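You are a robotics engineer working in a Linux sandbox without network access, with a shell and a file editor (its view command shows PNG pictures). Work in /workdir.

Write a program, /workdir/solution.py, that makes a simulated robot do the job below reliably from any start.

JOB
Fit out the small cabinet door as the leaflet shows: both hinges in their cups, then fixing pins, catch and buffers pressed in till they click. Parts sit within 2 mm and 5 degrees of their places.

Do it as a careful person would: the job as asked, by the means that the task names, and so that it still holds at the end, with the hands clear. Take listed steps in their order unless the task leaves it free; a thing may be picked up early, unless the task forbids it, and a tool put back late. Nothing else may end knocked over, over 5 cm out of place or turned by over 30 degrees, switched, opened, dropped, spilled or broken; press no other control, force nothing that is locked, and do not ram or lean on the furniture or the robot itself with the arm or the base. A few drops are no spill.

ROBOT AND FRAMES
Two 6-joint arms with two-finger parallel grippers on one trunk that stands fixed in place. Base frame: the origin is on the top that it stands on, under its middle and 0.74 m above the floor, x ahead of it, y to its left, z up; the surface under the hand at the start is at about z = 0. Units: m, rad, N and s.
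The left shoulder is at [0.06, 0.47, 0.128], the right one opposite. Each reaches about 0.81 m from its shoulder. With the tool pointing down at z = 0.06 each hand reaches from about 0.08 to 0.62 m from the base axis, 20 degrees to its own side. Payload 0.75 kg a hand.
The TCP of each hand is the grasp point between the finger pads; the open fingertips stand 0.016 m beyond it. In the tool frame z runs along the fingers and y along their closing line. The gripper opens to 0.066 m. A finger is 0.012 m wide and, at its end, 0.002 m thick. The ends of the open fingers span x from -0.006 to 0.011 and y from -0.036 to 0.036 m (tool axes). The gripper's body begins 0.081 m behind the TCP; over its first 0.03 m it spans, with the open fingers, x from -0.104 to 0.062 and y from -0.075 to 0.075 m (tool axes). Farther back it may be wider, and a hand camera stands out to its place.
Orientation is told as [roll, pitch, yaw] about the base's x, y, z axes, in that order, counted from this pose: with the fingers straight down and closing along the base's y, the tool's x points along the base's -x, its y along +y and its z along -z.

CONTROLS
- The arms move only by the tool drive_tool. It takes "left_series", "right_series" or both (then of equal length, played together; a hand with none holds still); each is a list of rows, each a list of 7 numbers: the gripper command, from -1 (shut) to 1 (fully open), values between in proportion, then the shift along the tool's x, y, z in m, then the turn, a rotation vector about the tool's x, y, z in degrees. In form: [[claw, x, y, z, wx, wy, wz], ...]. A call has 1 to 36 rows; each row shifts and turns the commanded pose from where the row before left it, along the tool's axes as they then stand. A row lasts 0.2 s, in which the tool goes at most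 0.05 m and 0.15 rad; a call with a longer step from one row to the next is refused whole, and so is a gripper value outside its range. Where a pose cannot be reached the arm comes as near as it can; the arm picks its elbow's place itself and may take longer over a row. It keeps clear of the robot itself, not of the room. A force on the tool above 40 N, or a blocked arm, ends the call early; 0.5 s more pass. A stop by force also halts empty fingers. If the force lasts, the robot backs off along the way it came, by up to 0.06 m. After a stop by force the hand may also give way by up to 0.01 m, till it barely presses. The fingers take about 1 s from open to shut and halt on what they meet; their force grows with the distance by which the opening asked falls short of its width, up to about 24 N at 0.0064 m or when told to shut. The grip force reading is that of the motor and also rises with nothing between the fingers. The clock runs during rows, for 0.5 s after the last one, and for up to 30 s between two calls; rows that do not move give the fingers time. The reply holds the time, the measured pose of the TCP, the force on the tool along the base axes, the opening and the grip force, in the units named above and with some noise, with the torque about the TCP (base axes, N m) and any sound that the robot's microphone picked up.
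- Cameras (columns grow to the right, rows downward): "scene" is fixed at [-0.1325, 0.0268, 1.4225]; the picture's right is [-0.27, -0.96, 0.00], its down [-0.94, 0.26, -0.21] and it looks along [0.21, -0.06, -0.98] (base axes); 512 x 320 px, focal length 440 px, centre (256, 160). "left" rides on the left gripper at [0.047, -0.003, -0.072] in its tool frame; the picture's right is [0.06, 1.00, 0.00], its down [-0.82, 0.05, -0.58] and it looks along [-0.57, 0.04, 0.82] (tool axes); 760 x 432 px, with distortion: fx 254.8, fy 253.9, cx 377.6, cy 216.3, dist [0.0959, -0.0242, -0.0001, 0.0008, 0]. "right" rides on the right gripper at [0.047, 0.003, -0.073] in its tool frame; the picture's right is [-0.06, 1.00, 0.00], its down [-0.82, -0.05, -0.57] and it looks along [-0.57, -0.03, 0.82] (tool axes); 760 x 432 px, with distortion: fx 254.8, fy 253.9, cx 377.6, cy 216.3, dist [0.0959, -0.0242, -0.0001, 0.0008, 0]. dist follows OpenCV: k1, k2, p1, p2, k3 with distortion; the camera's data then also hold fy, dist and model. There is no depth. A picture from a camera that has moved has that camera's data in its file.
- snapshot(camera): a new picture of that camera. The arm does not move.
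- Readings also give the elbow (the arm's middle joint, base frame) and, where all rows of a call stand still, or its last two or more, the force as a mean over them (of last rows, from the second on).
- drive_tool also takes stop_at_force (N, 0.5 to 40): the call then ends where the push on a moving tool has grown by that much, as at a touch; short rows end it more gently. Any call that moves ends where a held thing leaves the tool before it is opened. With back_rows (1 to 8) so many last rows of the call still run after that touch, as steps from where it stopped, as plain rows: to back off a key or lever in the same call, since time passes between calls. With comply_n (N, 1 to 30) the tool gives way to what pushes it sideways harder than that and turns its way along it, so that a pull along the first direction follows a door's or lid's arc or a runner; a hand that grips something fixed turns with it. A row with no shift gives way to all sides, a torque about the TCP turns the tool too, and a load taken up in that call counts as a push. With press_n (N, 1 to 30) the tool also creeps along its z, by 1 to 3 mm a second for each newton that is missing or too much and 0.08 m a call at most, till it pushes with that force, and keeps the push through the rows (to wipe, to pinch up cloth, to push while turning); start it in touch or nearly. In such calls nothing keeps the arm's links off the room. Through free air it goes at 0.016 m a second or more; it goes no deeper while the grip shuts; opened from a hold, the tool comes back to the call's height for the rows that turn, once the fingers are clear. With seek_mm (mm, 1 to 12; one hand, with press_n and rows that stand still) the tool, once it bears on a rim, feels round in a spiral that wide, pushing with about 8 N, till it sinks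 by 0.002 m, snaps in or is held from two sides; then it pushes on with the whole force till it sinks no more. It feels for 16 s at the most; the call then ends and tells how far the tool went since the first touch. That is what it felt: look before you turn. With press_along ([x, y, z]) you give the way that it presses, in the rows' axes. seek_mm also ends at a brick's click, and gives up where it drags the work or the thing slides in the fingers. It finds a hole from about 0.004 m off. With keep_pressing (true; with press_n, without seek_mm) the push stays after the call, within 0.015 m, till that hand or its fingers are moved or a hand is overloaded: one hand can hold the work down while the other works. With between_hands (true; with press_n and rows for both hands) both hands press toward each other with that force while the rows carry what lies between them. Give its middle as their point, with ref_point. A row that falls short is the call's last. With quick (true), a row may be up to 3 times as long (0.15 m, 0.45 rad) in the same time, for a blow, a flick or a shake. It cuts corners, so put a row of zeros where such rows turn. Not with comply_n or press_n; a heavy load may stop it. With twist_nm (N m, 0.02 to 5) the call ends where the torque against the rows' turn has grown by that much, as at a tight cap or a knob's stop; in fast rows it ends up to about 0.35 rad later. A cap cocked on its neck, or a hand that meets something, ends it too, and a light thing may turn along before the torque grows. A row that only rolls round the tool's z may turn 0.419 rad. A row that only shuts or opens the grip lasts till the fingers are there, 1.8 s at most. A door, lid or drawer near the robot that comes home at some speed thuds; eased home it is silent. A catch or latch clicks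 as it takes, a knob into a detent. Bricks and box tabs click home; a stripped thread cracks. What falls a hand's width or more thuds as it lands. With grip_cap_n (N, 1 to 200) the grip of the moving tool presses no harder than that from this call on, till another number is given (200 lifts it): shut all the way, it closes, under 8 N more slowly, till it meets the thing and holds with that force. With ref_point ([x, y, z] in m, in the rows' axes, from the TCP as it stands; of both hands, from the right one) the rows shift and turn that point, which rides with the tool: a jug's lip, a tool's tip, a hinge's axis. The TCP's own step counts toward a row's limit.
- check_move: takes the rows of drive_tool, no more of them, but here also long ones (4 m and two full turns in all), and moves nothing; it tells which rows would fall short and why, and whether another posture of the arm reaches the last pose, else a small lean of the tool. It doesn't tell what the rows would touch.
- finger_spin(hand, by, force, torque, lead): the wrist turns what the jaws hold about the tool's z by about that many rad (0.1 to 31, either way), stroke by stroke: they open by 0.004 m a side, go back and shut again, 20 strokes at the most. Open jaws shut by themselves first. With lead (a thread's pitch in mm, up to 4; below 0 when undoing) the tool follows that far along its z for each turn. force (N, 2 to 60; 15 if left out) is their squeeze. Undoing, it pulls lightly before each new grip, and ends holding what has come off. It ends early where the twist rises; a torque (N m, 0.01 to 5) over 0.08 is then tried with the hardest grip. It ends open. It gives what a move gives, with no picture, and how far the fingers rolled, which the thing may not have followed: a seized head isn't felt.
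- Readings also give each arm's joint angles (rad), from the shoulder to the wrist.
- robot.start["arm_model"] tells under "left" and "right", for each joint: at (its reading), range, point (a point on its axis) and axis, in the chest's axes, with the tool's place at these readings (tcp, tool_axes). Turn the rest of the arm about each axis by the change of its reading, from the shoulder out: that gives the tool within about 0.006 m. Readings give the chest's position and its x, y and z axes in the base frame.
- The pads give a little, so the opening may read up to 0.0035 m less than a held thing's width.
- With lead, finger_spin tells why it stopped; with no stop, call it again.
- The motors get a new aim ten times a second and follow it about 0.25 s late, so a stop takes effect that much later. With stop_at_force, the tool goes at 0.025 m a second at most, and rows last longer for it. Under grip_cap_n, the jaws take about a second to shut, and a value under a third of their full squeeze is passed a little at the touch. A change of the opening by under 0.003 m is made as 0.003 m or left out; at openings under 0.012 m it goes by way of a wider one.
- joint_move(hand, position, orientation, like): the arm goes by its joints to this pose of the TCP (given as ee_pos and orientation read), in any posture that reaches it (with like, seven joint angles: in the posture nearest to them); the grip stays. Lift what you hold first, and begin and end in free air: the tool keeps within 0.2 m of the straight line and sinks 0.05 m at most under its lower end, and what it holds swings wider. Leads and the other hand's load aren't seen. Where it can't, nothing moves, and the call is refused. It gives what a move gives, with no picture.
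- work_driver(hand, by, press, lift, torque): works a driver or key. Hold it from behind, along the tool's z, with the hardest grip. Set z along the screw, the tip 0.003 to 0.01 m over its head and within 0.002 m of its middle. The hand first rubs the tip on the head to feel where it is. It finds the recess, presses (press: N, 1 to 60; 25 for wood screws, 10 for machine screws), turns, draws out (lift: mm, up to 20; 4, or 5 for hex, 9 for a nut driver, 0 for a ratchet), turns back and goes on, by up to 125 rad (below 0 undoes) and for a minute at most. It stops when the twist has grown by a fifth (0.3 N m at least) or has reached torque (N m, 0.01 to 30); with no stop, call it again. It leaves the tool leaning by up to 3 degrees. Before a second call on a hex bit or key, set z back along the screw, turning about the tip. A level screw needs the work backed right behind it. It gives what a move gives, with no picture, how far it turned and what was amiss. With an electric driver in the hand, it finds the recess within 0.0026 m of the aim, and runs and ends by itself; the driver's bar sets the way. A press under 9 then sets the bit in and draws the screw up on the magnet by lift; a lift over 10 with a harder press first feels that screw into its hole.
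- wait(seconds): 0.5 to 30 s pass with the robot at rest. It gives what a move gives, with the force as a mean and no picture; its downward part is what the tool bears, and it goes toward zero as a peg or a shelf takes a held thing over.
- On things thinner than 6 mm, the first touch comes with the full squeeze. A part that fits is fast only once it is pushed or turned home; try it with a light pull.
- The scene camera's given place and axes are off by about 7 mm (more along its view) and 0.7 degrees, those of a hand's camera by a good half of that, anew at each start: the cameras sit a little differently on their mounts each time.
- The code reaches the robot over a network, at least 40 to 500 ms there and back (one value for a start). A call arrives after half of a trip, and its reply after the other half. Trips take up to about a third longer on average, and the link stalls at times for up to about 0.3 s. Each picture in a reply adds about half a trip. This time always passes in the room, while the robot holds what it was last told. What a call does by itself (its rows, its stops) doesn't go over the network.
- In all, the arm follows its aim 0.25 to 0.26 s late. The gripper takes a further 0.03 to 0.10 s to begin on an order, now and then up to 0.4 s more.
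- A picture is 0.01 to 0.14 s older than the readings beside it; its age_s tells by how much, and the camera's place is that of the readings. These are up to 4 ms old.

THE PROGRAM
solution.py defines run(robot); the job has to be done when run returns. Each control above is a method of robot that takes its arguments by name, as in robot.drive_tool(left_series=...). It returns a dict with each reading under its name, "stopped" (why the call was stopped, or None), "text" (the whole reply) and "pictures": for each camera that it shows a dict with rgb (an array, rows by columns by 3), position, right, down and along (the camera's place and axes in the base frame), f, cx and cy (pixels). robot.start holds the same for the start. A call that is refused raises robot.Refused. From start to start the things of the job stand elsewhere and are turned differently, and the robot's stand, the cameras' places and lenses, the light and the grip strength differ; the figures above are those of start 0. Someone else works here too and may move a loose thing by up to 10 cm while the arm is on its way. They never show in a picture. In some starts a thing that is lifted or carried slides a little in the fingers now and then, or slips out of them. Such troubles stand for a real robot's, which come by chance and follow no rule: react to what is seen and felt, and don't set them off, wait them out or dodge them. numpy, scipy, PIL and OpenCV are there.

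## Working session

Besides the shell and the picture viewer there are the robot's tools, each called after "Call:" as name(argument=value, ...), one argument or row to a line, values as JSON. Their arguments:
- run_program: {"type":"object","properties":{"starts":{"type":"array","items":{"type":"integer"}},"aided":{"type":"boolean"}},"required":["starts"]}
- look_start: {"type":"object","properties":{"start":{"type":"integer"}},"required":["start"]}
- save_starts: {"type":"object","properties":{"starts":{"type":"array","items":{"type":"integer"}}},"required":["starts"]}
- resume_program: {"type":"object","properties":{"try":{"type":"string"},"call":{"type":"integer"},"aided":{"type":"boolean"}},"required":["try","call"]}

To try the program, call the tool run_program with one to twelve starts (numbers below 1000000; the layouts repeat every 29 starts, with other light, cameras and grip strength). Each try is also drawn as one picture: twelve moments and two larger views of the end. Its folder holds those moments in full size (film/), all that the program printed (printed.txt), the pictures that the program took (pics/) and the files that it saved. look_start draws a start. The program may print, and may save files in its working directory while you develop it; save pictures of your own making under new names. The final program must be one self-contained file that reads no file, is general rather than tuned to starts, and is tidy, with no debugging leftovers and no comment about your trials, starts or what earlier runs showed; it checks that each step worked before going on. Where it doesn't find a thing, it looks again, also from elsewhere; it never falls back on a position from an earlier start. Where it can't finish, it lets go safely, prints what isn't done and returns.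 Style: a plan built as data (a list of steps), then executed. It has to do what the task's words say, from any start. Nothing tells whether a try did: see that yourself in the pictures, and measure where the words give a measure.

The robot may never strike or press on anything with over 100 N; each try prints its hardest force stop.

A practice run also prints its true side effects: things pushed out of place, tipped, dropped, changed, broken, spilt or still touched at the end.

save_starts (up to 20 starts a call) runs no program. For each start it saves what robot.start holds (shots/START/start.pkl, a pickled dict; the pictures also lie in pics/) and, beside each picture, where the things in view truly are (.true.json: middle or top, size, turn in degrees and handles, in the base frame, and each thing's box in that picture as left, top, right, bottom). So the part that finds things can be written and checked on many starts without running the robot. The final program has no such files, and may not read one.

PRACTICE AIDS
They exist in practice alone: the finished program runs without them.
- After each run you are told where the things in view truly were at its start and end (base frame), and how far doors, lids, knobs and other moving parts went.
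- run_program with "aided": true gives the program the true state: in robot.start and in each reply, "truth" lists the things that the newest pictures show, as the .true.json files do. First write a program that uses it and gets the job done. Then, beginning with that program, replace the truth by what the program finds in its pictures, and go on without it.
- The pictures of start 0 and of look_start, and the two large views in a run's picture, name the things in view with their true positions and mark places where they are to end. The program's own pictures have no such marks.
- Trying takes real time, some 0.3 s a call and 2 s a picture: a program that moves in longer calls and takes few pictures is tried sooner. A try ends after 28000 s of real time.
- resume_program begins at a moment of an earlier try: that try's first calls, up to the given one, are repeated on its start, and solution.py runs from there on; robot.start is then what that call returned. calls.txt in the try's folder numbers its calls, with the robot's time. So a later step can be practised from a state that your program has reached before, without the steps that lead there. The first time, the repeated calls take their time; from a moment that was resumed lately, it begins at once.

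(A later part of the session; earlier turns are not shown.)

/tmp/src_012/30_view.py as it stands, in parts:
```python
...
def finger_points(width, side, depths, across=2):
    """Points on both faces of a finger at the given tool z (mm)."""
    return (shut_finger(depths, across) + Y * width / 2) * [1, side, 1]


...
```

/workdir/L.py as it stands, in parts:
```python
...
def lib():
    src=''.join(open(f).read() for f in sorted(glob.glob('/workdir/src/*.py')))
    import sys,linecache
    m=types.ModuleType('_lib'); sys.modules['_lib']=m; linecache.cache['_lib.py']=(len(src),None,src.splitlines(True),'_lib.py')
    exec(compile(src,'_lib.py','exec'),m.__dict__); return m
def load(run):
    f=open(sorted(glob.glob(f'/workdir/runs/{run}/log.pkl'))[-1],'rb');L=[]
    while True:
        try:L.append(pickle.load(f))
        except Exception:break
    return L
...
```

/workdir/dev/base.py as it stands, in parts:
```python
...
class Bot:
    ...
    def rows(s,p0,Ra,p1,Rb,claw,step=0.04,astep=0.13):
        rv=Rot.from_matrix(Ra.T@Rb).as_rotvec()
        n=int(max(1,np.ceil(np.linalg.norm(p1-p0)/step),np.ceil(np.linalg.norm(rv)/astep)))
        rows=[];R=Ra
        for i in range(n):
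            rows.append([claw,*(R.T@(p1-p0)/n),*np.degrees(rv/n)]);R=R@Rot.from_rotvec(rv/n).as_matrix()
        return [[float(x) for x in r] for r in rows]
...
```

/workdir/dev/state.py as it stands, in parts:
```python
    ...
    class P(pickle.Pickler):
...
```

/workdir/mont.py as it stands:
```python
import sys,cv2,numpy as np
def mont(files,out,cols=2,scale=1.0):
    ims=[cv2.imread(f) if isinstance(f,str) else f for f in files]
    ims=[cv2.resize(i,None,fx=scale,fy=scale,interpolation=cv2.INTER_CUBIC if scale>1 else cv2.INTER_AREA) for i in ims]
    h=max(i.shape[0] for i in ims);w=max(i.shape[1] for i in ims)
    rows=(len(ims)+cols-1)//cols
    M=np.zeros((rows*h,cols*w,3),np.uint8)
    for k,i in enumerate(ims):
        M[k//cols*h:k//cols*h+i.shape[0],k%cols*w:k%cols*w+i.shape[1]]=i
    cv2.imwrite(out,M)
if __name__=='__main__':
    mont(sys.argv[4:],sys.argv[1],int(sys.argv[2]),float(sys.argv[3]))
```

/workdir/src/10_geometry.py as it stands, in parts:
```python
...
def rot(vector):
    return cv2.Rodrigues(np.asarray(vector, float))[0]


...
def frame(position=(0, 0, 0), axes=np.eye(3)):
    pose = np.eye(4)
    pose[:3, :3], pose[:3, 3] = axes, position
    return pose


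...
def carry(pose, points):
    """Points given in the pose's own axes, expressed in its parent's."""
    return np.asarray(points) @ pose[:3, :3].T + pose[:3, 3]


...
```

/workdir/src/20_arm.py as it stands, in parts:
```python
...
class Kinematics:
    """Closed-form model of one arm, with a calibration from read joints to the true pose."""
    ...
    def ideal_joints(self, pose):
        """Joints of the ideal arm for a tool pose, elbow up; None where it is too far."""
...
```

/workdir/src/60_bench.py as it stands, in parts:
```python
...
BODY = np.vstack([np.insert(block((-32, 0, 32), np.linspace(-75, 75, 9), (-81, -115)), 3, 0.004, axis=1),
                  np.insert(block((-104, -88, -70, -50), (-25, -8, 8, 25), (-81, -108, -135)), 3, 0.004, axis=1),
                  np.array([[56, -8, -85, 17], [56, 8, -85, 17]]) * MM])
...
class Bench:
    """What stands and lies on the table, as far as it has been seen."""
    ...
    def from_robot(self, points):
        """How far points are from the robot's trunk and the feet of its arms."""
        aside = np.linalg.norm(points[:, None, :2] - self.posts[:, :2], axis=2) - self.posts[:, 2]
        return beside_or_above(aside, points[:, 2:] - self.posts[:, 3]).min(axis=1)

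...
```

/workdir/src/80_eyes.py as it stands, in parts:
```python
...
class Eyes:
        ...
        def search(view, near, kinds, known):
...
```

```bash
cd /workdir && cat > an23.py <<'E'
"""model distance to the robot's body at the rows that check_move / drive refused (ideal pose)"""
from L import *
import re,sys
from scipy.spatial.transform import Rotation
S=lib()
for run in sorted(glob.glob('runs/015_*')):
    run=run[5:]; L=[e for e in load(run) if not e[0].startswith('note:')]
    K={s:S.Kinematics(L[0][2],s) for s in('left','right')}; B=S.Bench(S.frame([.3,0,.018]),list(K.values())); last=L[0][2]
    for i,(n,kw,o) in enumerate(L):
        m=re.search(r"\(row (\d+): the arm would meet the robot's body; short by ([\d.]+) m and ([\d.]+)",o.get('text',''))
        if m:
            side=[k for k in kw if 'series' in k][0][:-7]; rows=kw[side+'_series']
            p=S.frame(last[side+'_ee_pos'],Rotation.from_euler('xyz',last[side+'_orientation']).as_matrix()@np.diag([-1,1,-1])); ps=[p]
            for r in rows: ps.append(ps[-1]@S.frame(r[1:4],S.rot(np.array(r[4:])*S.DEG)))
            k=int(m[1]); w=(rows[0][0]+1)*.033; out=[]
            for p in ps[k-1:k+1]:
                F=np.concatenate([S.finger_points(w,s,S.FINGER_DEPTHS,4) for s in(1,-1)]); P=np.vstack([F,S.BODY[:,:3]]); W=S.carry(p,P)
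                d=B.from_robot(W)-np.r_[np.zeros(len(F)),S.BODY[:,3]]; j=d.argmin(); out.append(d[j]*1000)
            print(run,i,n[:5],'d',np.round(out),'short',m[2],m[3],'pt',(P[j]*1000).round(),'r,z',round(np.hypot(*(W[j]-K[side].shoulder)[:2])*1000),round(W[j,2]*1000),'w',round(w*1000),'now',round(last[side+'_grip_width']*1000),'q',K[side].ideal_joints(p))
        if 'left_ee_pos' in o: last=o
E
python3 an23.py | cut -c1-200
```

```text
015_start10 735 check d [ 3. -0.] short 0.003 0.209 pt [-8. 41. -2.] r,z 107 80 w 66 now 66 q [ 0.02 -0.25  2.49  0.17  1.31 -2.28]
015_start10 736 check d [ 3. -2.] short 0.003 0.227 pt [-8. 41. -2.] r,z 105 79 w 66 now 66 q [ 0.03 -0.28  2.51  0.17  1.29 -2.27]
015_start10 737 check d [6. 4.] short 0.006 0.087 pt [-13.  46. -17.] r,z 111 80 w 66 now 66 q [ 0.25 -0.3   2.56  0.02  1.23 -2.64]
015_start10 738 check d [4. 0.] short 0.001 0.209 pt [-6. 39.  4.] r,z 107 78 w 66 now 66 q [ 0.06 -0.31  2.5   0.14  1.31 -2.23]
015_start10 739 check d [ 3. -1.] short 0.003 0.209 pt [-8. 41. -2.] r,z 106 79 w 66 now 66 q [ 0.02 -0.28  2.5   0.17  1.29 -2.27]
015_start13 491 drive d [15. -1.] short 0.006 0.035 pt [  8. -19.  16.] r,z 106 30 w 36 now 66 q [ 1.01 -0.23  2.58  0.09  1.22  0.06]
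015_start13 649 drive d [18.  1.] short 0.005 0.017 pt [  8. -19.  16.] r,z 108 33 w 36 now 66 q [ 0.99 -0.07  2.49  0.1   1.32  0.04]
015_start13 652 drive d [5. 5.] short 0.012 0.087 pt [  8. -19.  16.] r,z 112 58 w 36 now 36 q [ 0.82 -0.2   2.47  0.07  1.4   0.01]
015_start13 653 check d [9. 9.] short 0.012 0.087 pt [  8. -19.  16.] r,z 116 62 w 36 now 36 q [ 0.82 -0.21  2.46  0.07  1.4   0.01]
015_start13 655 drive d [ 9. 14.] short 0.026 0.07 pt [  8. -18.  16.] r,z 121 58 w 36 now 36 q [ 0.77 -0.19  2.45  0.03  1.39 -0.05]
015_start13 658 drive d [6. 7.] short 0.005 0.035 pt [  8. -18.  16.] r,z 114 77 w 36 now 36 q [ 0.72 -0.3   2.46  0.06  1.45 -0.01]
015_start13 659 check d [10. 11.] short 0.015 0.087 pt [  8. -18.  16.] r,z 118 76 w 36 now 36 q [ 0.67 -0.32  2.46  0.05  1.43 -0.01]
015_start13 673 check d [8. 2.] short 0.009 0.087 pt [  8. -34.  16.] r,z 109 40 w 66 now 66 q [ 0.92 -0.11  2.48  0.07  1.29  0.39]
015_start13 674 check d [ 1. -2.] short 0.003 0.192 pt [ 8. 34. 16.] r,z 105 59 w 66 now 66 q [ 0.87 -0.16  2.46  0.1   1.32 -1.46]
015_start13 675 check d [5. 0.] short 0.009 0.087 pt [  8. -34.  16.] r,z 107 24 w 66 now 66 q [ 0.63 -0.22  2.59  0.29  1.21 -0.15]
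015_start13 676 check d [ 7. -5.] short 0.017 0.087 pt [  8. -34.  16.] r,z 102 26 w 66 now 66 q [ 0.64 -0.08  2.53  0.28  1.31 -0.16]
015_start13 677 check d [11.  1.] short 0.009 0.052 pt [  8. -34.  16.] r,z 108 46 w 66 now 66 q [ 0.89 -0.07  2.44  0.1   1.36  0.36]
015_start13 678 check d [ 4. -0.] short 0.01 0.244 pt [-2. 34. 16.] r,z 107 48 w 66 now 66 q [ 0.93 -0.02  2.42  0.11  1.38 -2.46]
015_start13 679 check d [ 7. -0.] short 0.012 0.105 pt [  8. -34.  16.] r,z 107 26 w 66 now 66 q [ 0.64 -0.07  2.51  0.27  1.31 -0.16]
015_start13 680 check d [13.  4.] short 0.005 0.035 pt [  8. -34.  16.] r,z 111 41 w 66 now 66 q [ 0.85 -0.01  2.42  0.11  1.37  0.32]
015_start13 681 check d [ 3. -0.] short 0.002 0.157 pt [ 8. 34. 16.] r,z 107 62 w 66 now 66 q [ 0.82 -0.07  2.42  0.13  1.39 -1.56]
015_start13 682 check d [10. -9.] short 0.018 0.07 pt [  8. -34.  16.] r,z 98 47 w 66 now 66 q [ 1.16 -0.07  2.48 -0.04  1.33  0.7 ]
015_start13 683 check d [5. 1.] short 0.005 0.122 pt [-2. 34. 16.] r,z 108 54 w 66 now 66 q [ 1.09 -0.08  2.43  0.    1.35 -2.03]
015_start13 684 check d [9. 5.] short 0.003 0.087 pt [-13.  46. -17.] r,z 111 84 w 66 now 66 q [ 0.81 -0.2   2.49  0.17  1.26 -2.31]
015_start13 685 check d [21. -3.] short 0.009 0.035 pt [  8. -34.  16.] r,z 104 22 w 66 now 66 q [ 0.5  -0.05  2.54  0.35  1.33 -0.41]
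015_start13 686 check d [11. -9.] short 0.018 0.07 pt [  8. -34.  16.] r,z 98 49 w 66 now 66 q [1.07 0.04 2.42 0.02 1.41 0.62]
015_start13 687 check d [8. 6.] short 0.001 0.07 pt [  8. -34.  16.] r,z 113 49 w 66 now 66 q [0.61 0.   2.41 0.21 1.38 0.61]
015_start13 688 check d [6. 2.] short 0.005 0.105 pt [-2. 34. 16.] r,z 109 56 w 66 now 66 q [ 1.01  0.04  2.37  0.06  1.43 -2.18]
015_start13 689 check d [8. 5.] short 0.006 0.192 pt [-13.  46. -17.] r,z 112 78 w 66 now 66 q [ 0.81 -0.2   2.5   0.16  1.25 -2.5 ]
015_start13 690 check d [7. 3.] short 0.003 0.244 pt [  8. -34.  16.] r,z 110 52 w 66 now 66 q [ 0.64 -0.01  2.41  0.21  1.37  0.84]
015_start13 691 check d [7. 4.] short 0.003 0.209 pt [  8. -34.  16.] r,z 111 52 w 66 now 66 q [ 0.64 -0.01  2.41  0.21  1.37  0.84]
015_start13 692 check d [ 9. -9.] short 0.019 0.087 pt [  8. -34.  16.] r,z 98 46 w 66 now 66 q [ 1.29 -0.21  2.56 -0.13  1.25  0.83]
015_start13 693 check d [5. 1.] short 0.002 0.07 pt [-2. 34. 16.] r,z 108 53 w 66 now 66 q [ 1.17 -0.17  2.48 -0.05  1.28 -1.76]
015_start13 694 check d [ 8. -7.] short 0.021 0.052 pt [  8. -34.  16.] r,z 100 30 w 66 now 66 q [ 0.84 -0.22  2.58  0.16  1.21  0.18]
015_start13 695 check d [13.  5.] short 0.004 0.035 pt [  8. -34.  16.] r,z 112 34 w 66 now 66 q [ 0.77 -0.13  2.5   0.17  1.27  0.17]
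015_start13 696 check d [ 8. -7.] short 0.021 0.07 pt [  8. -34.  16.] r,z 100 32 w 66 now 66 q [ 0.81 -0.07  2.5   0.18  1.31  0.13]
015_start13 697 check d [ 3. -0.] short 0.009 0.244 pt [-2. 34. 16.] r,z 107 48 w 66 now 66 q [ 1.   -0.16  2.49  0.06  1.29 -2.31]
015_start13 698 check d [13.  3.] short 0.006 0.035 pt [  8. -34.  16.] r,z 110 46 w 66 now 66 q [ 0.92 -0.17  2.49  0.08  1.3   0.39]
015_start13 699 check d [11. -2.] short 0.015 0.052 pt [  8. -34.  16.] r,z 105 32 w 66 now 66 q [ 0.8  -0.06  2.48  0.17  1.31  0.13]
015_start13 707 check d [17. -2.] short 0.007 0.035 pt [  8. -33.  16.] r,z 105 31 w 66 now 66 q [ 0.99 -0.06  2.49  0.1   1.32  0.04]
015_start13 708 check d [-0. -4.] short 0.003 0.105 pt [  8. -34.  16.] r,z 103 53 w 66 now 66 q [ 1.18 -0.09  2.45 -0.01  1.32  1.23]
015_start13 709 check d [ -7. -11.] short 0.003 0.087 pt [ 8. 34. 16.] r,z 96 49 w 66 now 66 q [ 1.23 -0.14  2.49 -0.01  1.29 -1.08]
015_start13 710 check d [-1. -6.] short 0.003 0.052 pt [13. 41. -2.] r,z 101 74 w 66 now 66 q [ 1.01 -0.21  2.5   0.07  1.28 -1.22]
015_start13 711 check d [ 3. -1.] short 0.003 0.105 pt [  8. -34.  16.] r,z 106 58 w 66 now 66 q [ 1.   -0.19  2.47  0.05  1.3   1.05]
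015_start13 712 check d [ -5. -10.] short 0.005 0.087 pt [13. 41. -2.] r,z 97 71 w 66 now 66 q [ 1.03 -0.22  2.52  0.08  1.26 -1.3 ]
015_start13 713 check d [ 4. -0.] short 0.002 0.07 pt [  8. -34.  16.] r,z 107 58 w 66 now 66 q [ 1.02 -0.19  2.47  0.06  1.3   1.06]
015_start13 714 check d [-2. -7.] short 0.004 0.087 pt [ 8. 34. 16.] r,z 100 54 w 66 now 66 q [ 0.99 -0.21  2.51  0.06  1.28 -1.24]
015_start13 715 check d [ 3. -1.] short 0.003 0.105 pt [  8. -34.  16.] r,z 106 58 w 66 now 66 q [ 0.99 -0.19  2.47  0.05  1.3   1.03]
015_start13 716 check d [ 4. -0.] short 0.002 0.07 pt [  8. -34.  16.] r,z 107 60 w 66 now 66 q [ 1.15 -0.16  2.46 -0.02  1.32  1.2 ]
015_start13 717 check d [-2. -7.] short 0.002 0.052 pt [ 8. 34. 16.] r,z 100 54 w 66 now 66 q [ 1.19 -0.18  2.49 -0.02  1.3  -1.04]
015_start13 718 check d [ 1. -9.] short 0.009 0.105 pt [13. 41. -2.] r,z 98 68 w 66 now 66 q [ 0.78 -0.2   2.53  0.19  1.27 -1.65]
015_start13 719 check d [7. 2.] short 0.002 0.07 pt [  8. -34.  16.] r,z 109 57 w 66 now 66 q [ 0.87 -0.17  2.46  0.12  1.32  0.81]
015_start13 720 check d [ 2. -2.] short 0.003 0.105 pt [  8. -34.  16.] r,z 105 47 w 66 now 66 q [ 0.83 -0.06  2.46  0.21  1.33  0.64]
015_start13 721 check d [ 1. -7.] short 0.008 0.087 pt [15. 44. -9.] r,z 100 72 w 66 now 66 q [ 0.68 -0.16  2.55  0.34  1.28 -1.81]
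015_start13 722 check d [18.  1.] short 0.003 0.017 pt [  8. -33.  16.] r,z 108 29 w 66 now 66 q [ 1.01 -0.21  2.56  0.09  1.22  0.06]
015_start13 724 drive d [17.  2.] short 0.005 0.035 pt [  8. -19.  16.] r,z 109 30 w 36 now 66 q [ 1.   -0.22  2.57  0.09  1.22  0.06]
015_start13 727 drive d [5. 6.] short 0.01 0.052 pt [  8. -19.  16.] r,z 113 56 w 36 now 36 q [ 0.8  -0.31  2.53  0.06  1.32  0.02]
015_start18 378 check d [8. 1.] short 0.022 0.0 pt [ 31. -57. -55.] r,z 108 77 w 66 now 66 q [ 0.96 -0.25  2.64  0.17  0.91  0.49]
015_start2 293 check d [9. 5.] short 0.009 0.087 pt [  7.  50. -26.] r,z 112 84 w 66 now 66 q [ 0.73 -0.43  2.62  0.31  1.08 -2.01]
015_start2 294 check d [8. 3.] short 0.003 0.209 pt [ 21. -53. -35.] r,z 110 77 w 66 now 66 q [ 0.99 -0.43  2.66  0.11  0.95  0.66]
015_start2 295 check d [9. 7.] short 0.009 0.087 pt [  8.  53. -35.] r,z 113 84 w 66 now 66 q [ 0.76 -0.4   2.63  0.34  1.04 -2.11]
015_start2 296 check d [9. 6.] short 0.002 0.14 pt [ 29. -56. -47.] r,z 108 88 w 66 now 66 q [ 0.8  -0.39  2.64  0.3   0.99  0.37]
015_start2 297 check d [10.  8.] short 0.007 0.052 pt [ -5.  53. -35.] r,z 115 83 w 66 now 66 q [ 0.66 -0.32  2.62  0.43  1.08 -2.32]
015_start2 298 check d [13.  6.] short 0.001 0.087 pt [ 29. -56. -47.] r,z 112 84 w 66 now 66 q [ 0.64 -0.3   2.61  0.43  1.07  0.14]
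015_start2 299 check d [8. 4.] short 0.003 0.209 pt [ 29. -56. -47.] r,z 111 84 w 66 now 66 q [ 0.55 -0.18  2.58  0.5   1.15  0.19]
015_start2 300 check d [ 7. -1.] short 0.023 0.0 pt [  0.  75. -81.] r,z 110 84 w 66 now 66 q [ 0.55 -0.05  2.6   0.55  1.08 -2.65]
015_start7 117 check d [6. 3.] short 0.003 0.087 pt [ -4. -50. -26.] r,z 110 83 w 66 now 66 q [-0.72 -0.46  2.63 -0.22  1.05  2.17]
015_start7 118 check d [11.  3.] short 0.004 0.052 pt [ 19.  50. -26.] r,z 107 85 w 66 now 66 q [-0.69 -0.44  2.63 -0.22  1.05 -0.94]
015_start7 119 check d [ 4. -0.] short 0.023 0.0 pt [ 21.  53. -35.] r,z 107 73 w 66 now 66 q [-0.5  -0.24  2.62 -0.37  1.05 -0.65]
015_start7 120 check d [7. 4.] short 0.002 0.052 pt [-13. -46. -17.] r,z 111 77 w 66 now 66 q [-0.53 -0.33  2.59 -0.36  1.16  2.43]
015_start7 121 check d [5. 3.] short 0.02 0.0 pt [ 21.  53. -35.] r,z 110 72 w 66 now 66 q [-0.4  -0.1   2.57 -0.44  1.15 -0.49]
015_start7 122 check d [6. 2.] short 0.023 0.0 pt [-18. -53. -35.] r,z 109 73 w 66 now 66 q [-0.39 -0.1   2.57 -0.45  1.18  2.66]
015_start7 123 check d [3. 0.] short 0.003 0.105 pt [ -4. -50. -26.] r,z 107 82 w 66 now 66 q [-0.96 -0.54  2.67 -0.02  0.99  1.81]
015_start7 124 check d [7. 0.] short 0.005 0.07 pt [ 19.  50. -26.] r,z 105 82 w 66 now 66 q [-0.93 -0.53  2.66 -0.02  0.98 -1.29]
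015_start7 125 check d [8. 6.] short 0.022 0.0 pt [-18. -53. -35.] r,z 113 71 w 66 now 66 q [-0.3   0.07  2.5  -0.5   1.3   2.78]
015_start7 126 check d [ 3. -4.] short 0.004 0.087 pt [ 19.  50. -26.] r,z 103 78 w 66 now 66 q [-1.21 -0.55  2.69  0.23  0.99 -1.7 ]
015_start7 127 check d [5. 2.] short 0.002 0.087 pt [-15. -50. -26.] r,z 109 82 w 66 now 66 q [-1.2  -0.49  2.64  0.2   1.04  1.28]
015_start7 250 check d [10.  9.] short 0.003 0.105 pt [ 19. -50. -26.] r,z 116 84 w 66 now 66 q [-0.48 -0.28  2.55 -0.36  1.2   2.09]
015_start7 251 check d [19.  6.] short 0.01 0.035 pt [ 19.  50. -26.] r,z 112 85 w 66 now 66 q [-0.4  -0.18  2.54 -0.42  1.24 -0.54]
015_start7 252 check d [11.  8.] short 0.002 0.052 pt [-13. -46. -17.] r,z 115 81 w 66 now 66 q [-0.38 -0.17  2.53 -0.44  1.28  2.52]
015_start7 253 check d [8. 4.] short 0.006 0.087 pt [ 17.  46. -17.] r,z 111 82 w 66 now 66 q [-0.74 -0.39  2.58 -0.1   1.11 -1.09]
015_start7 254 check d [8. 4.] short 0.001 0.07 pt [ 17. -46. -17.] r,z 110 83 w 66 now 66 q [-0.76 -0.39  2.57 -0.1   1.12  1.3 ]
015_start7 255 check d [10.  7.] short 0.022 0.105 pt [-18. -53. -35.] r,z 114 71 w 66 now 66 q [-0.3   0.07  2.5  -0.5   1.3   2.78]
015_start7 256 check d [9. 6.] short 0.003 0.052 pt [13. 41. -2.] r,z 113 80 w 66 now 66 q [-0.76 -0.36  2.52 -0.02  1.21 -1.16]
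015_start7 257 check d [5. 0.] short 0.002 0.122 pt [ 17. -46. -17.] r,z 107 82 w 66 now 66 q [-0.91 -0.36  2.57  0.05  1.15  0.88]
015_start7 258 check d [7. 3.] short 0.01 0.087 pt [ 19.  50. -26.] r,z 107 85 w 66 now 66 q [-0.69 -0.44  2.63 -0.22  1.05 -0.94]
015_start7 259 check d [6. 6.] short 0.005 0.244 pt [ 19. -50. -26.] r,z 112 86 w 66 now 66 q [-0.64 -0.39  2.59 -0.24  1.11  1.87]
015_start7 260 check d [12.  4.] short 0.009 0.052 pt [ 19.  50. -26.] r,z 110 86 w 66 now 66 q [-0.51 -0.31  2.58 -0.35  1.15 -0.69]
015_start7 267 check d [8. 4.] short 0.005 0.087 pt [ 17.  46. -17.] r,z 111 83 w 66 now 66 q [-0.74 -0.4   2.58 -0.1   1.11 -1.09]
015_start7 268 check d [4. 2.] short 0.005 0.227 pt [ 17. -46. -17.] r,z 109 81 w 66 now 66 q [-0.81 -0.43  2.6  -0.08  1.09  1.43]
015_start7 269 check d [10.  7.] short 0.019 0.087 pt [-18. -53. -35.] r,z 114 71 w 66 now 66 q [-0.3   0.07  2.5  -0.5   1.3   2.78]
015_start7 270 check d [6. 3.] short 0.006 0.105 pt [15. 44. -9.] r,z 110 84 w 66 now 66 q [-0.86 -0.42  2.56  0.04  1.16 -1.29]
015_start7 271 check d [5. 1.] short 0.002 0.105 pt [ 15. -44.  -9.] r,z 108 75 w 66 now 66 q [-0.91 -0.37  2.57  0.05  1.15  0.88]
015_start7 272 check d [7. 3.] short 0.009 0.087 pt [ 19.  50. -26.] r,z 107 85 w 66 now 66 q [-0.69 -0.44  2.63 -0.22  1.05 -0.94]
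015_start7 273 check d [6. 6.] short 0.005 0.209 pt [ 19. -50. -26.] r,z 112 86 w 66 now 66 q [-0.64 -0.4   2.59 -0.24  1.11  1.87]
015_start7 274 check d [12.  4.] short 0.007 0.035 pt [ 19.  50. -26.] r,z 110 86 w 66 now 66 q [-0.51 -0.31  2.58 -0.35  1.15 -0.69]
015_start7 275 check d [7. 5.] short 0.004 0.192 pt [-13. -46. -17.] r,z 112 77 w 66 now 66 q [-0.53 -0.33  2.59 -0.36  1.16  2.43]
015_start7 276 check d [19.  6.] short 0.008 0.017 pt [ 19.  50. -26.] r,z 112 85 w 66 now 66 q [-0.4  -0.18  2.54 -0.42  1.24 -0.54]
015_start7 277 check d [8. 2.] short 0.023 0.105 pt [-18. -53. -35.] r,z 109 73 w 66 now 66 q [-0.39 -0.1   2.57 -0.45  1.18  2.65]
015_start7 284 check d [6. 3.] short 0.004 0.087 pt [15. 44. -9.] r,z 110 82 w 66 now 66 q [-0.74 -0.29  2.51 -0.03  1.22 -1.14]
015_start7 285 check d [6. 1.] short 0.002 0.105 pt [ 17. -46. -17.] r,z 107 83 w 66 now 66 q [-0.91 -0.36  2.57  0.05  1.15  0.88]
015_start7 286 check d [7. 3.] short 0.009 0.087 pt [ 19.  50. -26.] r,z 107 85 w 66 now 66 q [-0.69 -0.44  2.62 -0.22  1.05 -0.94]
015_start7 287 check d [7. 7.] short 0.005 0.209 pt [ 19. -50. -26.] r,z 112 86 w 66 now 66 q [-0.64 -0.39  2.59 -0.24  1.11  1.87]
015_start7 288 check d [12.  4.] short 0.008 0.035 pt [ 19.  50. -26.] r,z 110 86 w 66 now 66 q [-0.51 -0.31  2.58 -0.35  1.15 -0.69]
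015_start7 289 check d [9. 7.] short 0.003 0.157 pt [-13. -46. -17.] r,z 114 83 w 66 now 66 q [-0.5  -0.3   2.57 -0.36  1.18  2.26]
015_start7 290 check d [19.  6.] short 0.009 0.035 pt [ 19.  50. -26.] r,z 112 85 w 66 now 66 q [-0.4  -0.18  2.54 -0.42  1.24 -0.54]
015_start7 291 check d [8. 3.] short 0.023 0.122 pt [-18. -53. -35.] r,z 110 73 w 66 now 66 q [-0.39 -0.1   2.56 -0.45  1.18  2.65]
015_start7 292 check d [9. 4.] short 0.005 0.087 pt [ 17.  46. -17.] r,z 111 83 w 66 now 66 q [-0.74 -0.4   2.57 -0.1   1.11 -1.09]
015_start7 293 check d [4. 2.] short 0.005 0.227 pt [ 17. -46. -17.] r,z 109 81 w 66 now 66 q [-0.81 -0.43  2.6  -0.08  1.08  1.43]
015_start7 294 check d [10.  7.] short 0.019 0.087 pt [-18. -53. -35.] r,z 114 71 w 66 now 66 q [-0.3   0.07  2.5  -0.5   1.3   2.78]
015_start7 301 check d [6. 6.] short 0.004 0.209 pt [ 19. -50. -26.] r,z 112 86 w 66 now 66 q [-0.64 -0.39  2.59 -0.24  1.11  1.87]
015_start7 302 check d [12.  5.] short 0.006 0.035 pt [ 19.  50. -26.] r,z 110 86 w 66 now 66 q [-0.51 -0.31  2.58 -0.35  1.15 -0.69]
015_start7 303 check d [7. 5.] short 0.004 0.175 pt [-13. -46. -17.] r,z 112 77 w 66 now 66 q [-0.53 -0.33  2.59 -0.36  1.16  2.43]
015_start7 304 check d [19.  6.] short 0.007 0.017 pt [ 19.  50. -26.] r,z 112 85 w 66 now 66 q [-0.4  -0.18  2.54 -0.42  1.24 -0.54]
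015_start7 305 check d [8. 3.] short 0.022 0.105 pt [-18. -53. -35.] r,z 110 73 w 66 now 66 q [-0.39 -0.1   2.56 -0.45  1.18  2.65]
015_start7 306 check d [8. 4.] short 0.005 0.07 pt [ 17.  46. -17.] r,z 111 83 w 66 now 66 q [-0.74 -0.4   2.58 -0.1   1.11 -1.09]
015_start7 307 check d [4. 2.] short 0.004 0.227 pt [ 17. -46. -17.] r,z 109 81 w 66 now 66 q [-0.81 -0.43  2.6  -0.08  1.08  1.43]
015_start7 308 check d [10.  7.] short 0.018 0.087 pt [-18. -53. -35.] r,z 114 71 w 66 now 66 q [-0.3   0.07  2.5  -0.5   1.3   2.78]
015_start7 309 check d [5. 2.] short 0.004 0.087 pt [15. 44. -9.] r,z 109 82 w 66 now 66 q [-0.74 -0.29  2.51 -0.03  1.22 -1.14]
015_start7 310 check d [5. 1.] short 0.002 0.087 pt [ 17. -46. -17.] r,z 106 83 w 66 now 66 q [-0.91 -0.37  2.57  0.05  1.15  0.88]
015_start7 311 check d [7. 3.] short 0.008 0.07 pt [ 19.  50. -26.] r,z 108 85 w 66 now 66 q [-0.69 -0.44  2.62 -0.22  1.05 -0.94]
015_start7 318 check d [19.  6.] short 0.01 0.035 pt [ 19.  50. -26.] r,z 112 85 w 66 now 66 q [-0.4  -0.18  2.54 -0.42  1.24 -0.54]
015_start7 319 check d [9. 6.] short 0.004 0.192 pt [-15. -50. -26.] r,z 112 86 w 66 now 66 q [-0.39 -0.17  2.54 -0.44  1.27  2.61]
015_start7 320 check d [8. 4.] short 0.006 0.087 pt [ 17.  46. -17.] r,z 111 83 w 66 now 66 q [-0.74 -0.4   2.58 -0.1   1.11 -1.09]
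015_start7 321 check d [8. 4.] short 0.001 0.087 pt [ 17. -46. -17.] r,z 110 84 w 66 now 66 q [-0.76 -0.39  2.57 -0.1   1.12  1.3 ]
015_start7 322 check d [10.  7.] short 0.022 0.105 pt [-18. -53. -35.] r,z 114 71 w 66 now 66 q [-0.3   0.07  2.5  -0.5   1.3   2.78]
015_start7 323 check d [8. 6.] short 0.004 0.087 pt [13. 41. -2.] r,z 113 81 w 66 now 66 q [-0.76 -0.37  2.52 -0.02  1.21 -1.17]
015_start7 324 check d [5. 1.] short 0.003 0.14 pt [ 17. -46. -17.] r,z 106 83 w 66 now 66 q [-0.91 -0.37  2.57  0.05  1.15  0.88]
015_start7 325 check d [7. 3.] short 0.01 0.087 pt [ 19.  50. -26.] r,z 107 85 w 66 now 66 q [-0.69 -0.44  2.63 -0.22  1.05 -0.94]
015_start7 326 check d [9. 6.] short 0.002 0.052 pt [ 17. -46. -17.] r,z 113 82 w 66 now 66 q [-0.61 -0.36  2.57 -0.25  1.14  1.71]
015_start7 327 check d [12.  4.] short 0.009 0.052 pt [ 19.  50. -26.] r,z 110 86 w 66 now 66 q [-0.51 -0.31  2.58 -0.35  1.15 -0.69]
015_start7 328 check d [10.  9.] short 0.003 0.122 pt [ 19. -50. -26.] r,z 116 84 w 66 now 66 q [-0.48 -0.28  2.55 -0.36  1.2   2.09]
015_start7 335 check d [4. 2.] short 0.004 0.209 pt [ 17. -46. -17.] r,z 109 80 w 66 now 66 q [-0.81 -0.43  2.6  -0.08  1.08  1.43]
015_start7 336 check d [10.  7.] short 0.021 0.087 pt [-18. -53. -35.] r,z 114 71 w 66 now 66 q [-0.3   0.07  2.5  -0.5   1.3   2.78]
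015_start7 337 check d [10.  6.] short 0.003 0.052 pt [13. 41. -2.] r,z 113 77 w 66 now 66 q [-0.64 -0.23  2.48 -0.08  1.26 -1.03]
015_start7 338 check d [6. 1.] short 0.002 0.087 pt [ 17. -46. -17.] r,z 107 83 w 66 now 66 q [-0.91 -0.36  2.57  0.05  1.15  0.88]
015_start7 339 check d [7. 3.] short 0.009 0.087 pt [ 19.  50. -26.] r,z 107 85 w 66 now 66 q [-0.69 -0.44  2.63 -0.22  1.05 -0.94]
015_start7 340 check d [7. 6.] short 0.004 0.192 pt [ 19. -50. -26.] r,z 112 86 w 66 now 66 q [-0.64 -0.39  2.59 -0.24  1.11  1.87]
015_start7 341 check d [12.  4.] short 0.006 0.035 pt [ 19.  50. -26.] r,z 110 86 w 66 now 66 q [-0.51 -0.31  2.58 -0.35  1.15 -0.69]
015_start7 342 check d [9. 7.] short 0.004 0.209 pt [-13. -46. -17.] r,z 114 83 w 66 now 66 q [-0.5  -0.3   2.57 -0.36  1.18  2.26]
015_start7 343 check d [19.  6.] short 0.008 0.017 pt [ 19.  50. -26.] r,z 112 85 w 66 now 66 q [-0.4  -0.18  2.54 -0.42  1.24 -0.54]
015_start7 344 check d [9. 6.] short 0.003 0.122 pt [-15. -50. -26.] r,z 111 86 w 66 now 66 q [-0.4  -0.17  2.54 -0.44  1.27  2.61]
015_start7 345 check d [8. 4.] short 0.006 0.087 pt [ 17.  46. -17.] r,z 111 83 w 66 now 66 q [-0.74 -0.39  2.57 -0.1   1.11 -1.09]
015_start7 353 check d [5. 0.] short 0.002 0.122 pt [ 17. -46. -17.] r,z 106 82 w 66 now 66 q [-0.91 -0.36  2.57  0.05  1.15  0.88]
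015_start7 354 check d [6. 6.] short 0.005 0.227 pt [ 19. -50. -26.] r,z 112 86 w 66 now 66 q [-0.64 -0.39  2.59 -0.24  1.11  1.87]
015_start7 355 check d [7. 3.] short 0.01 0.087 pt [ 19.  50. -26.] r,z 107 85 w 66 now 66 q [-0.69 -0.44  2.63 -0.22  1.05 -0.94]
015_start7 356 check d [12.  4.] short 0.008 0.035 pt [ 19.  50. -26.] r,z 110 86 w 66 now 66 q [-0.5  -0.31  2.58 -0.35  1.15 -0.69]
015_start7 357 check d [9. 7.] short 0.004 0.227 pt [-13. -46. -17.] r,z 114 83 w 66 now 66 q [-0.5  -0.3   2.57 -0.36  1.18  2.26]
015_start7 358 check d [19.  6.] short 0.009 0.035 pt [ 19.  50. -26.] r,z 112 85 w 66 now 66 q [-0.4  -0.18  2.54 -0.42  1.24 -0.54]
015_start7 359 check d [9. 6.] short 0.004 0.157 pt [-15. -50. -26.] r,z 111 86 w 66 now 66 q [-0.39 -0.17  2.54 -0.44  1.27  2.61]
015_start7 360 check d [8. 4.] short 0.006 0.087 pt [ 17.  46. -17.] r,z 111 82 w 66 now 66 q [-0.74 -0.4   2.58 -0.1   1.11 -1.09]
015_start7 361 check d [8. 4.] short 0.001 0.052 pt [ 17. -46. -17.] r,z 110 84 w 66 now 66 q [-0.76 -0.39  2.57 -0.1   1.12  1.3 ]
015_start7 362 check d [10.  7.] short 0.021 0.087 pt [-18. -53. -35.] r,z 114 71 w 66 now 66 q [-0.3   0.07  2.5  -0.5   1.3   2.78]
015_start7 363 check d [6. 3.] short 0.006 0.087 pt [15. 44. -9.] r,z 110 83 w 66 now 66 q [-0.86 -0.41  2.56  0.04  1.16 -1.29]
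015_start9 198 check d [11.  6.] short 0.015 0.0 pt [-22. -56. -47.] r,z 112 85 w 66 now 66 q [-0.93 -0.33  2.63 -0.19  1.    2.68]
015_start9 520 check d [12. 11.] short 0.002 0.087 pt [-10.  44.  -9.] r,z 118 81 w 66 now 66 q [-0.42 -0.25  2.49  0.1   1.23 -2.04]
015_start9 524 check d [14.  7.] short 0.004 0.07 pt [-18.  53. -35.] r,z 114 84 w 66 now 66 q [-0.2  -0.41  2.65 -0.05  1.   -2.42]
015_start9 525 check d [17.  9.] short 0.005 0.035 pt [-18.  53. -35.] r,z 116 80 w 66 now 66 q [-0.31 -0.33  2.61  0.05  1.04 -2.58]
015_start9 526 check d [11.  8.] short 0.001 0.175 pt [ 17.  46. -17.] r,z 115 83 w 66 now 66 q [-0.39 -0.24  2.5   0.08  1.19 -1.41]
015_start9 681 check d [8. 4.] short 0.004 0.087 pt [-18. -53. -35.] r,z 111 84 w 66 now 66 q [ 1.15 -0.34  2.61 -0.3   1.04  2.32]
015_start9 682 check d [5. 3.] short 0.001 0.192 pt [ 21.  53. -35.] r,z 110 79 w 66 now 66 q [ 1.18 -0.35  2.63 -0.3   1.   -0.77]
015_start9 683 check d [ 2. -2.] short 0.001 0.209 pt [ 21.  53. -35.] r,z 105 77 w 66 now 66 q [ 0.97 -0.42  2.66 -0.1   0.94 -0.9 ]
015_start9 684 check d [8. 4.] short 0.003 0.07 pt [-15. -50. -26.] r,z 111 80 w 66 now 66 q [ 1.   -0.35  2.59 -0.16  1.07  2.24]
```

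```bash
cd /workdir && for s in 3 5 6 11 18; do echo == $s; grep -B9 "!! pick something keeps" runs/015_start$s/trace.txt | cut -c1-175 | grep -v "^--" | grep -E "pick\(|lower|fit hinge|drive"; done
```

```text
== 3
 140    220     fit hinge@[322.1 -27.2 33.1] m0.67 yaw-136 zx[0.0, -0.01, 1.0] moved [-0.0 -0.0 -0.0] [0.2, 0.4, 0.1]
 140    220   pick(hinge@[322.1 -27.2 33.1] m0.67 yaw-136 zx[0.0, -0.01, 1.0], <3:hold(left (23, 0, 13) w16.2 f1 l25 g6.5)>)
 144    229    fit hinge@[322.1 -27.6 33.0] m0.72 yaw-136 zx[0.01, 0.0, 1.0] moved [-0.0 -0.4 -0.2] [-0.8, -0.1, -0.1]
 147    233    lower(left[318.7 -31.2 68.1] w29.6 F[-2.7, 4.3, -0.5], [318.2 -31.3 57.4] az-136 t25) -> 0.0041 left[319.6 -31.8 61.5] w29.6 F[4.7, -4.8, 0.6]
== 5
 265    471    fit hinge@[319.0 -25.6 33.3] m0.71 yaw29 zx[-0.0, -0.0, 1.0] moved [0.2 -0.2 0.2] [-0.1, -0.3, -0.0]
 268    477    lower(right[324.6 -22.3 70.7] w29.1 F[-1.4, -3.1, -0.3], [323.8 -22.9 57.7] az29 t25) -> 0.0020 right[327.2 -20.0 59.7] w29.1 F[0.8, 0.9, 1.6]
 272    483    lower(right[324.3 -23.7 55.3] w29.1 F[0.6, 1.2, -2.7], [323.8 -22.9 53.7] az29 t25) -> 0.0031 right[325.0 -21.8 56.8] w29.1 F[2.4, 4.6, -0.7]
 273    484    lower(right[325.0 -21.8 56.8] w29.1 F[2.4, 4.6, -0.7], [323.8 -22.9 53.7] az29 t25) -> 0.0029 right[324.4 -21.6 56.6] w29.1 F[0.1, 0.7, 2.2]
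== 6
 143    304   pick(hinge@[269.8 21.5 33.2] m0.73 yaw-196 zx[-0.0, -0.0, 1.0], <4:hold(left (23, 0, 13) w16.2 f1 l25 g6.5)>)
 147    318    fit hinge@[269.8 21.6 33.3] m0.61 yaw-196 zx[0.01, -0.01, 1.0] moved [0.0 0.1 0.0] [0.8, 0.8, -0.4]
 150    325    lower(left[264.5 22.6 71.3] w29.0 F[0.7, -0.5, 2.2], [264.7 22.9 57.8] az164 t25) -> -0.0028 left[264.4 23.8 55.0] w29.0 F[-0.6, 0.6, 1.3]
 154    331    lower(left[265.0 22.5 57.4] w29.0 F[1.7, -2.6, -1.7], [264.7 22.9 53.8] az164 t25) -> 0.0044 left[265.5 21.3 58.1] w29.0 F[3.1, -6.8, -0.3]
 155    333    lower(left[265.5 21.3 58.1] w29.0 F[3.1, -6.8, -0.3], [264.7 22.9 53.8] az164 t25) -> 0.0032 left[265.7 20.7 57.0] w29.0 F[-4.0, 6.8, 0.4]
== 11
 141    253     fit hinge@[319.7 -24.6 33.1] m0.66 yaw-133 zx[0.0, -0.0, 1.0] moved [-0.0 -0.0 -0.1] [0.1, 0.2, 0.0]
 141    253   pick(hinge@[319.7 -24.6 33.1] m0.66 yaw-133 zx[0.0, -0.0, 1.0], <3:hold(left (23, 0, 13) w16.2 f1 l25 g6.5)>)
 145    264    fit hinge@[319.9 -24.3 33.4] m0.61 yaw-133 zx[0.01, 0.0, 1.0] moved [0.2 0.2 0.4] [-0.5, -0.2, 0.1]
 147    267    lower(left[316.2 -29.1 70.9] w29.1 F[-2.2, 3.7, 0.2], [316.2 -28.2 57.9] az-134 t25) -> 0.0064 left[318.2 -31.3 64.3] w29.1 F[1.7, -1.8, 1.6]
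== 18
 219    361   pick(hinge@[319.3 22.9 33.0] m0.75 yaw45 zx[-0.01, 0.01, 1.0], <2:hold(right (23, 0, 13) w16.2 f1 l25 g6.5)>)
 224    369    fit hinge@[319.3 22.5 33.6] m0.75 yaw45 zx[-0.0, 0.0, 1.0] moved [0.0 -0.3 0.6] [0.0, -0.4, 0.4]
 228    376    lower(right[323.2 25.8 68.9] w29.0 F[-1.3, -0.5, -2.1], [323.2 26.4 58.0] az45 t25) -> 0.0047 right[323.4 27.4 62.7] w29.0 F[-0.2, 2.4, 1.1]
 236    388   pick(hinge@[319.4 22.7 33.1] m0.75 yaw45 zx[-0.0, 0.0, 1.0], <2:hold(right (23, 0, 13) w16.2 f1 l25 g6.5)>)
 239    394    fit hinge@[319.2 22.5 33.7] m0.78 yaw45 zx[-0.0, -0.0, 1.0] moved [-0.2 -0.2 0.6] [0.0, -0.2, 0.3]
 243    400    lower(right[322.7 28.0 70.8] w29.0 F[1.3, 3.7, -1.9], [322.6 25.9 58.3] az45 t30) -> 0.0051 right[323.4 29.0 63.4] w29.0 F[-1.9, 0.7, 2.7]
```

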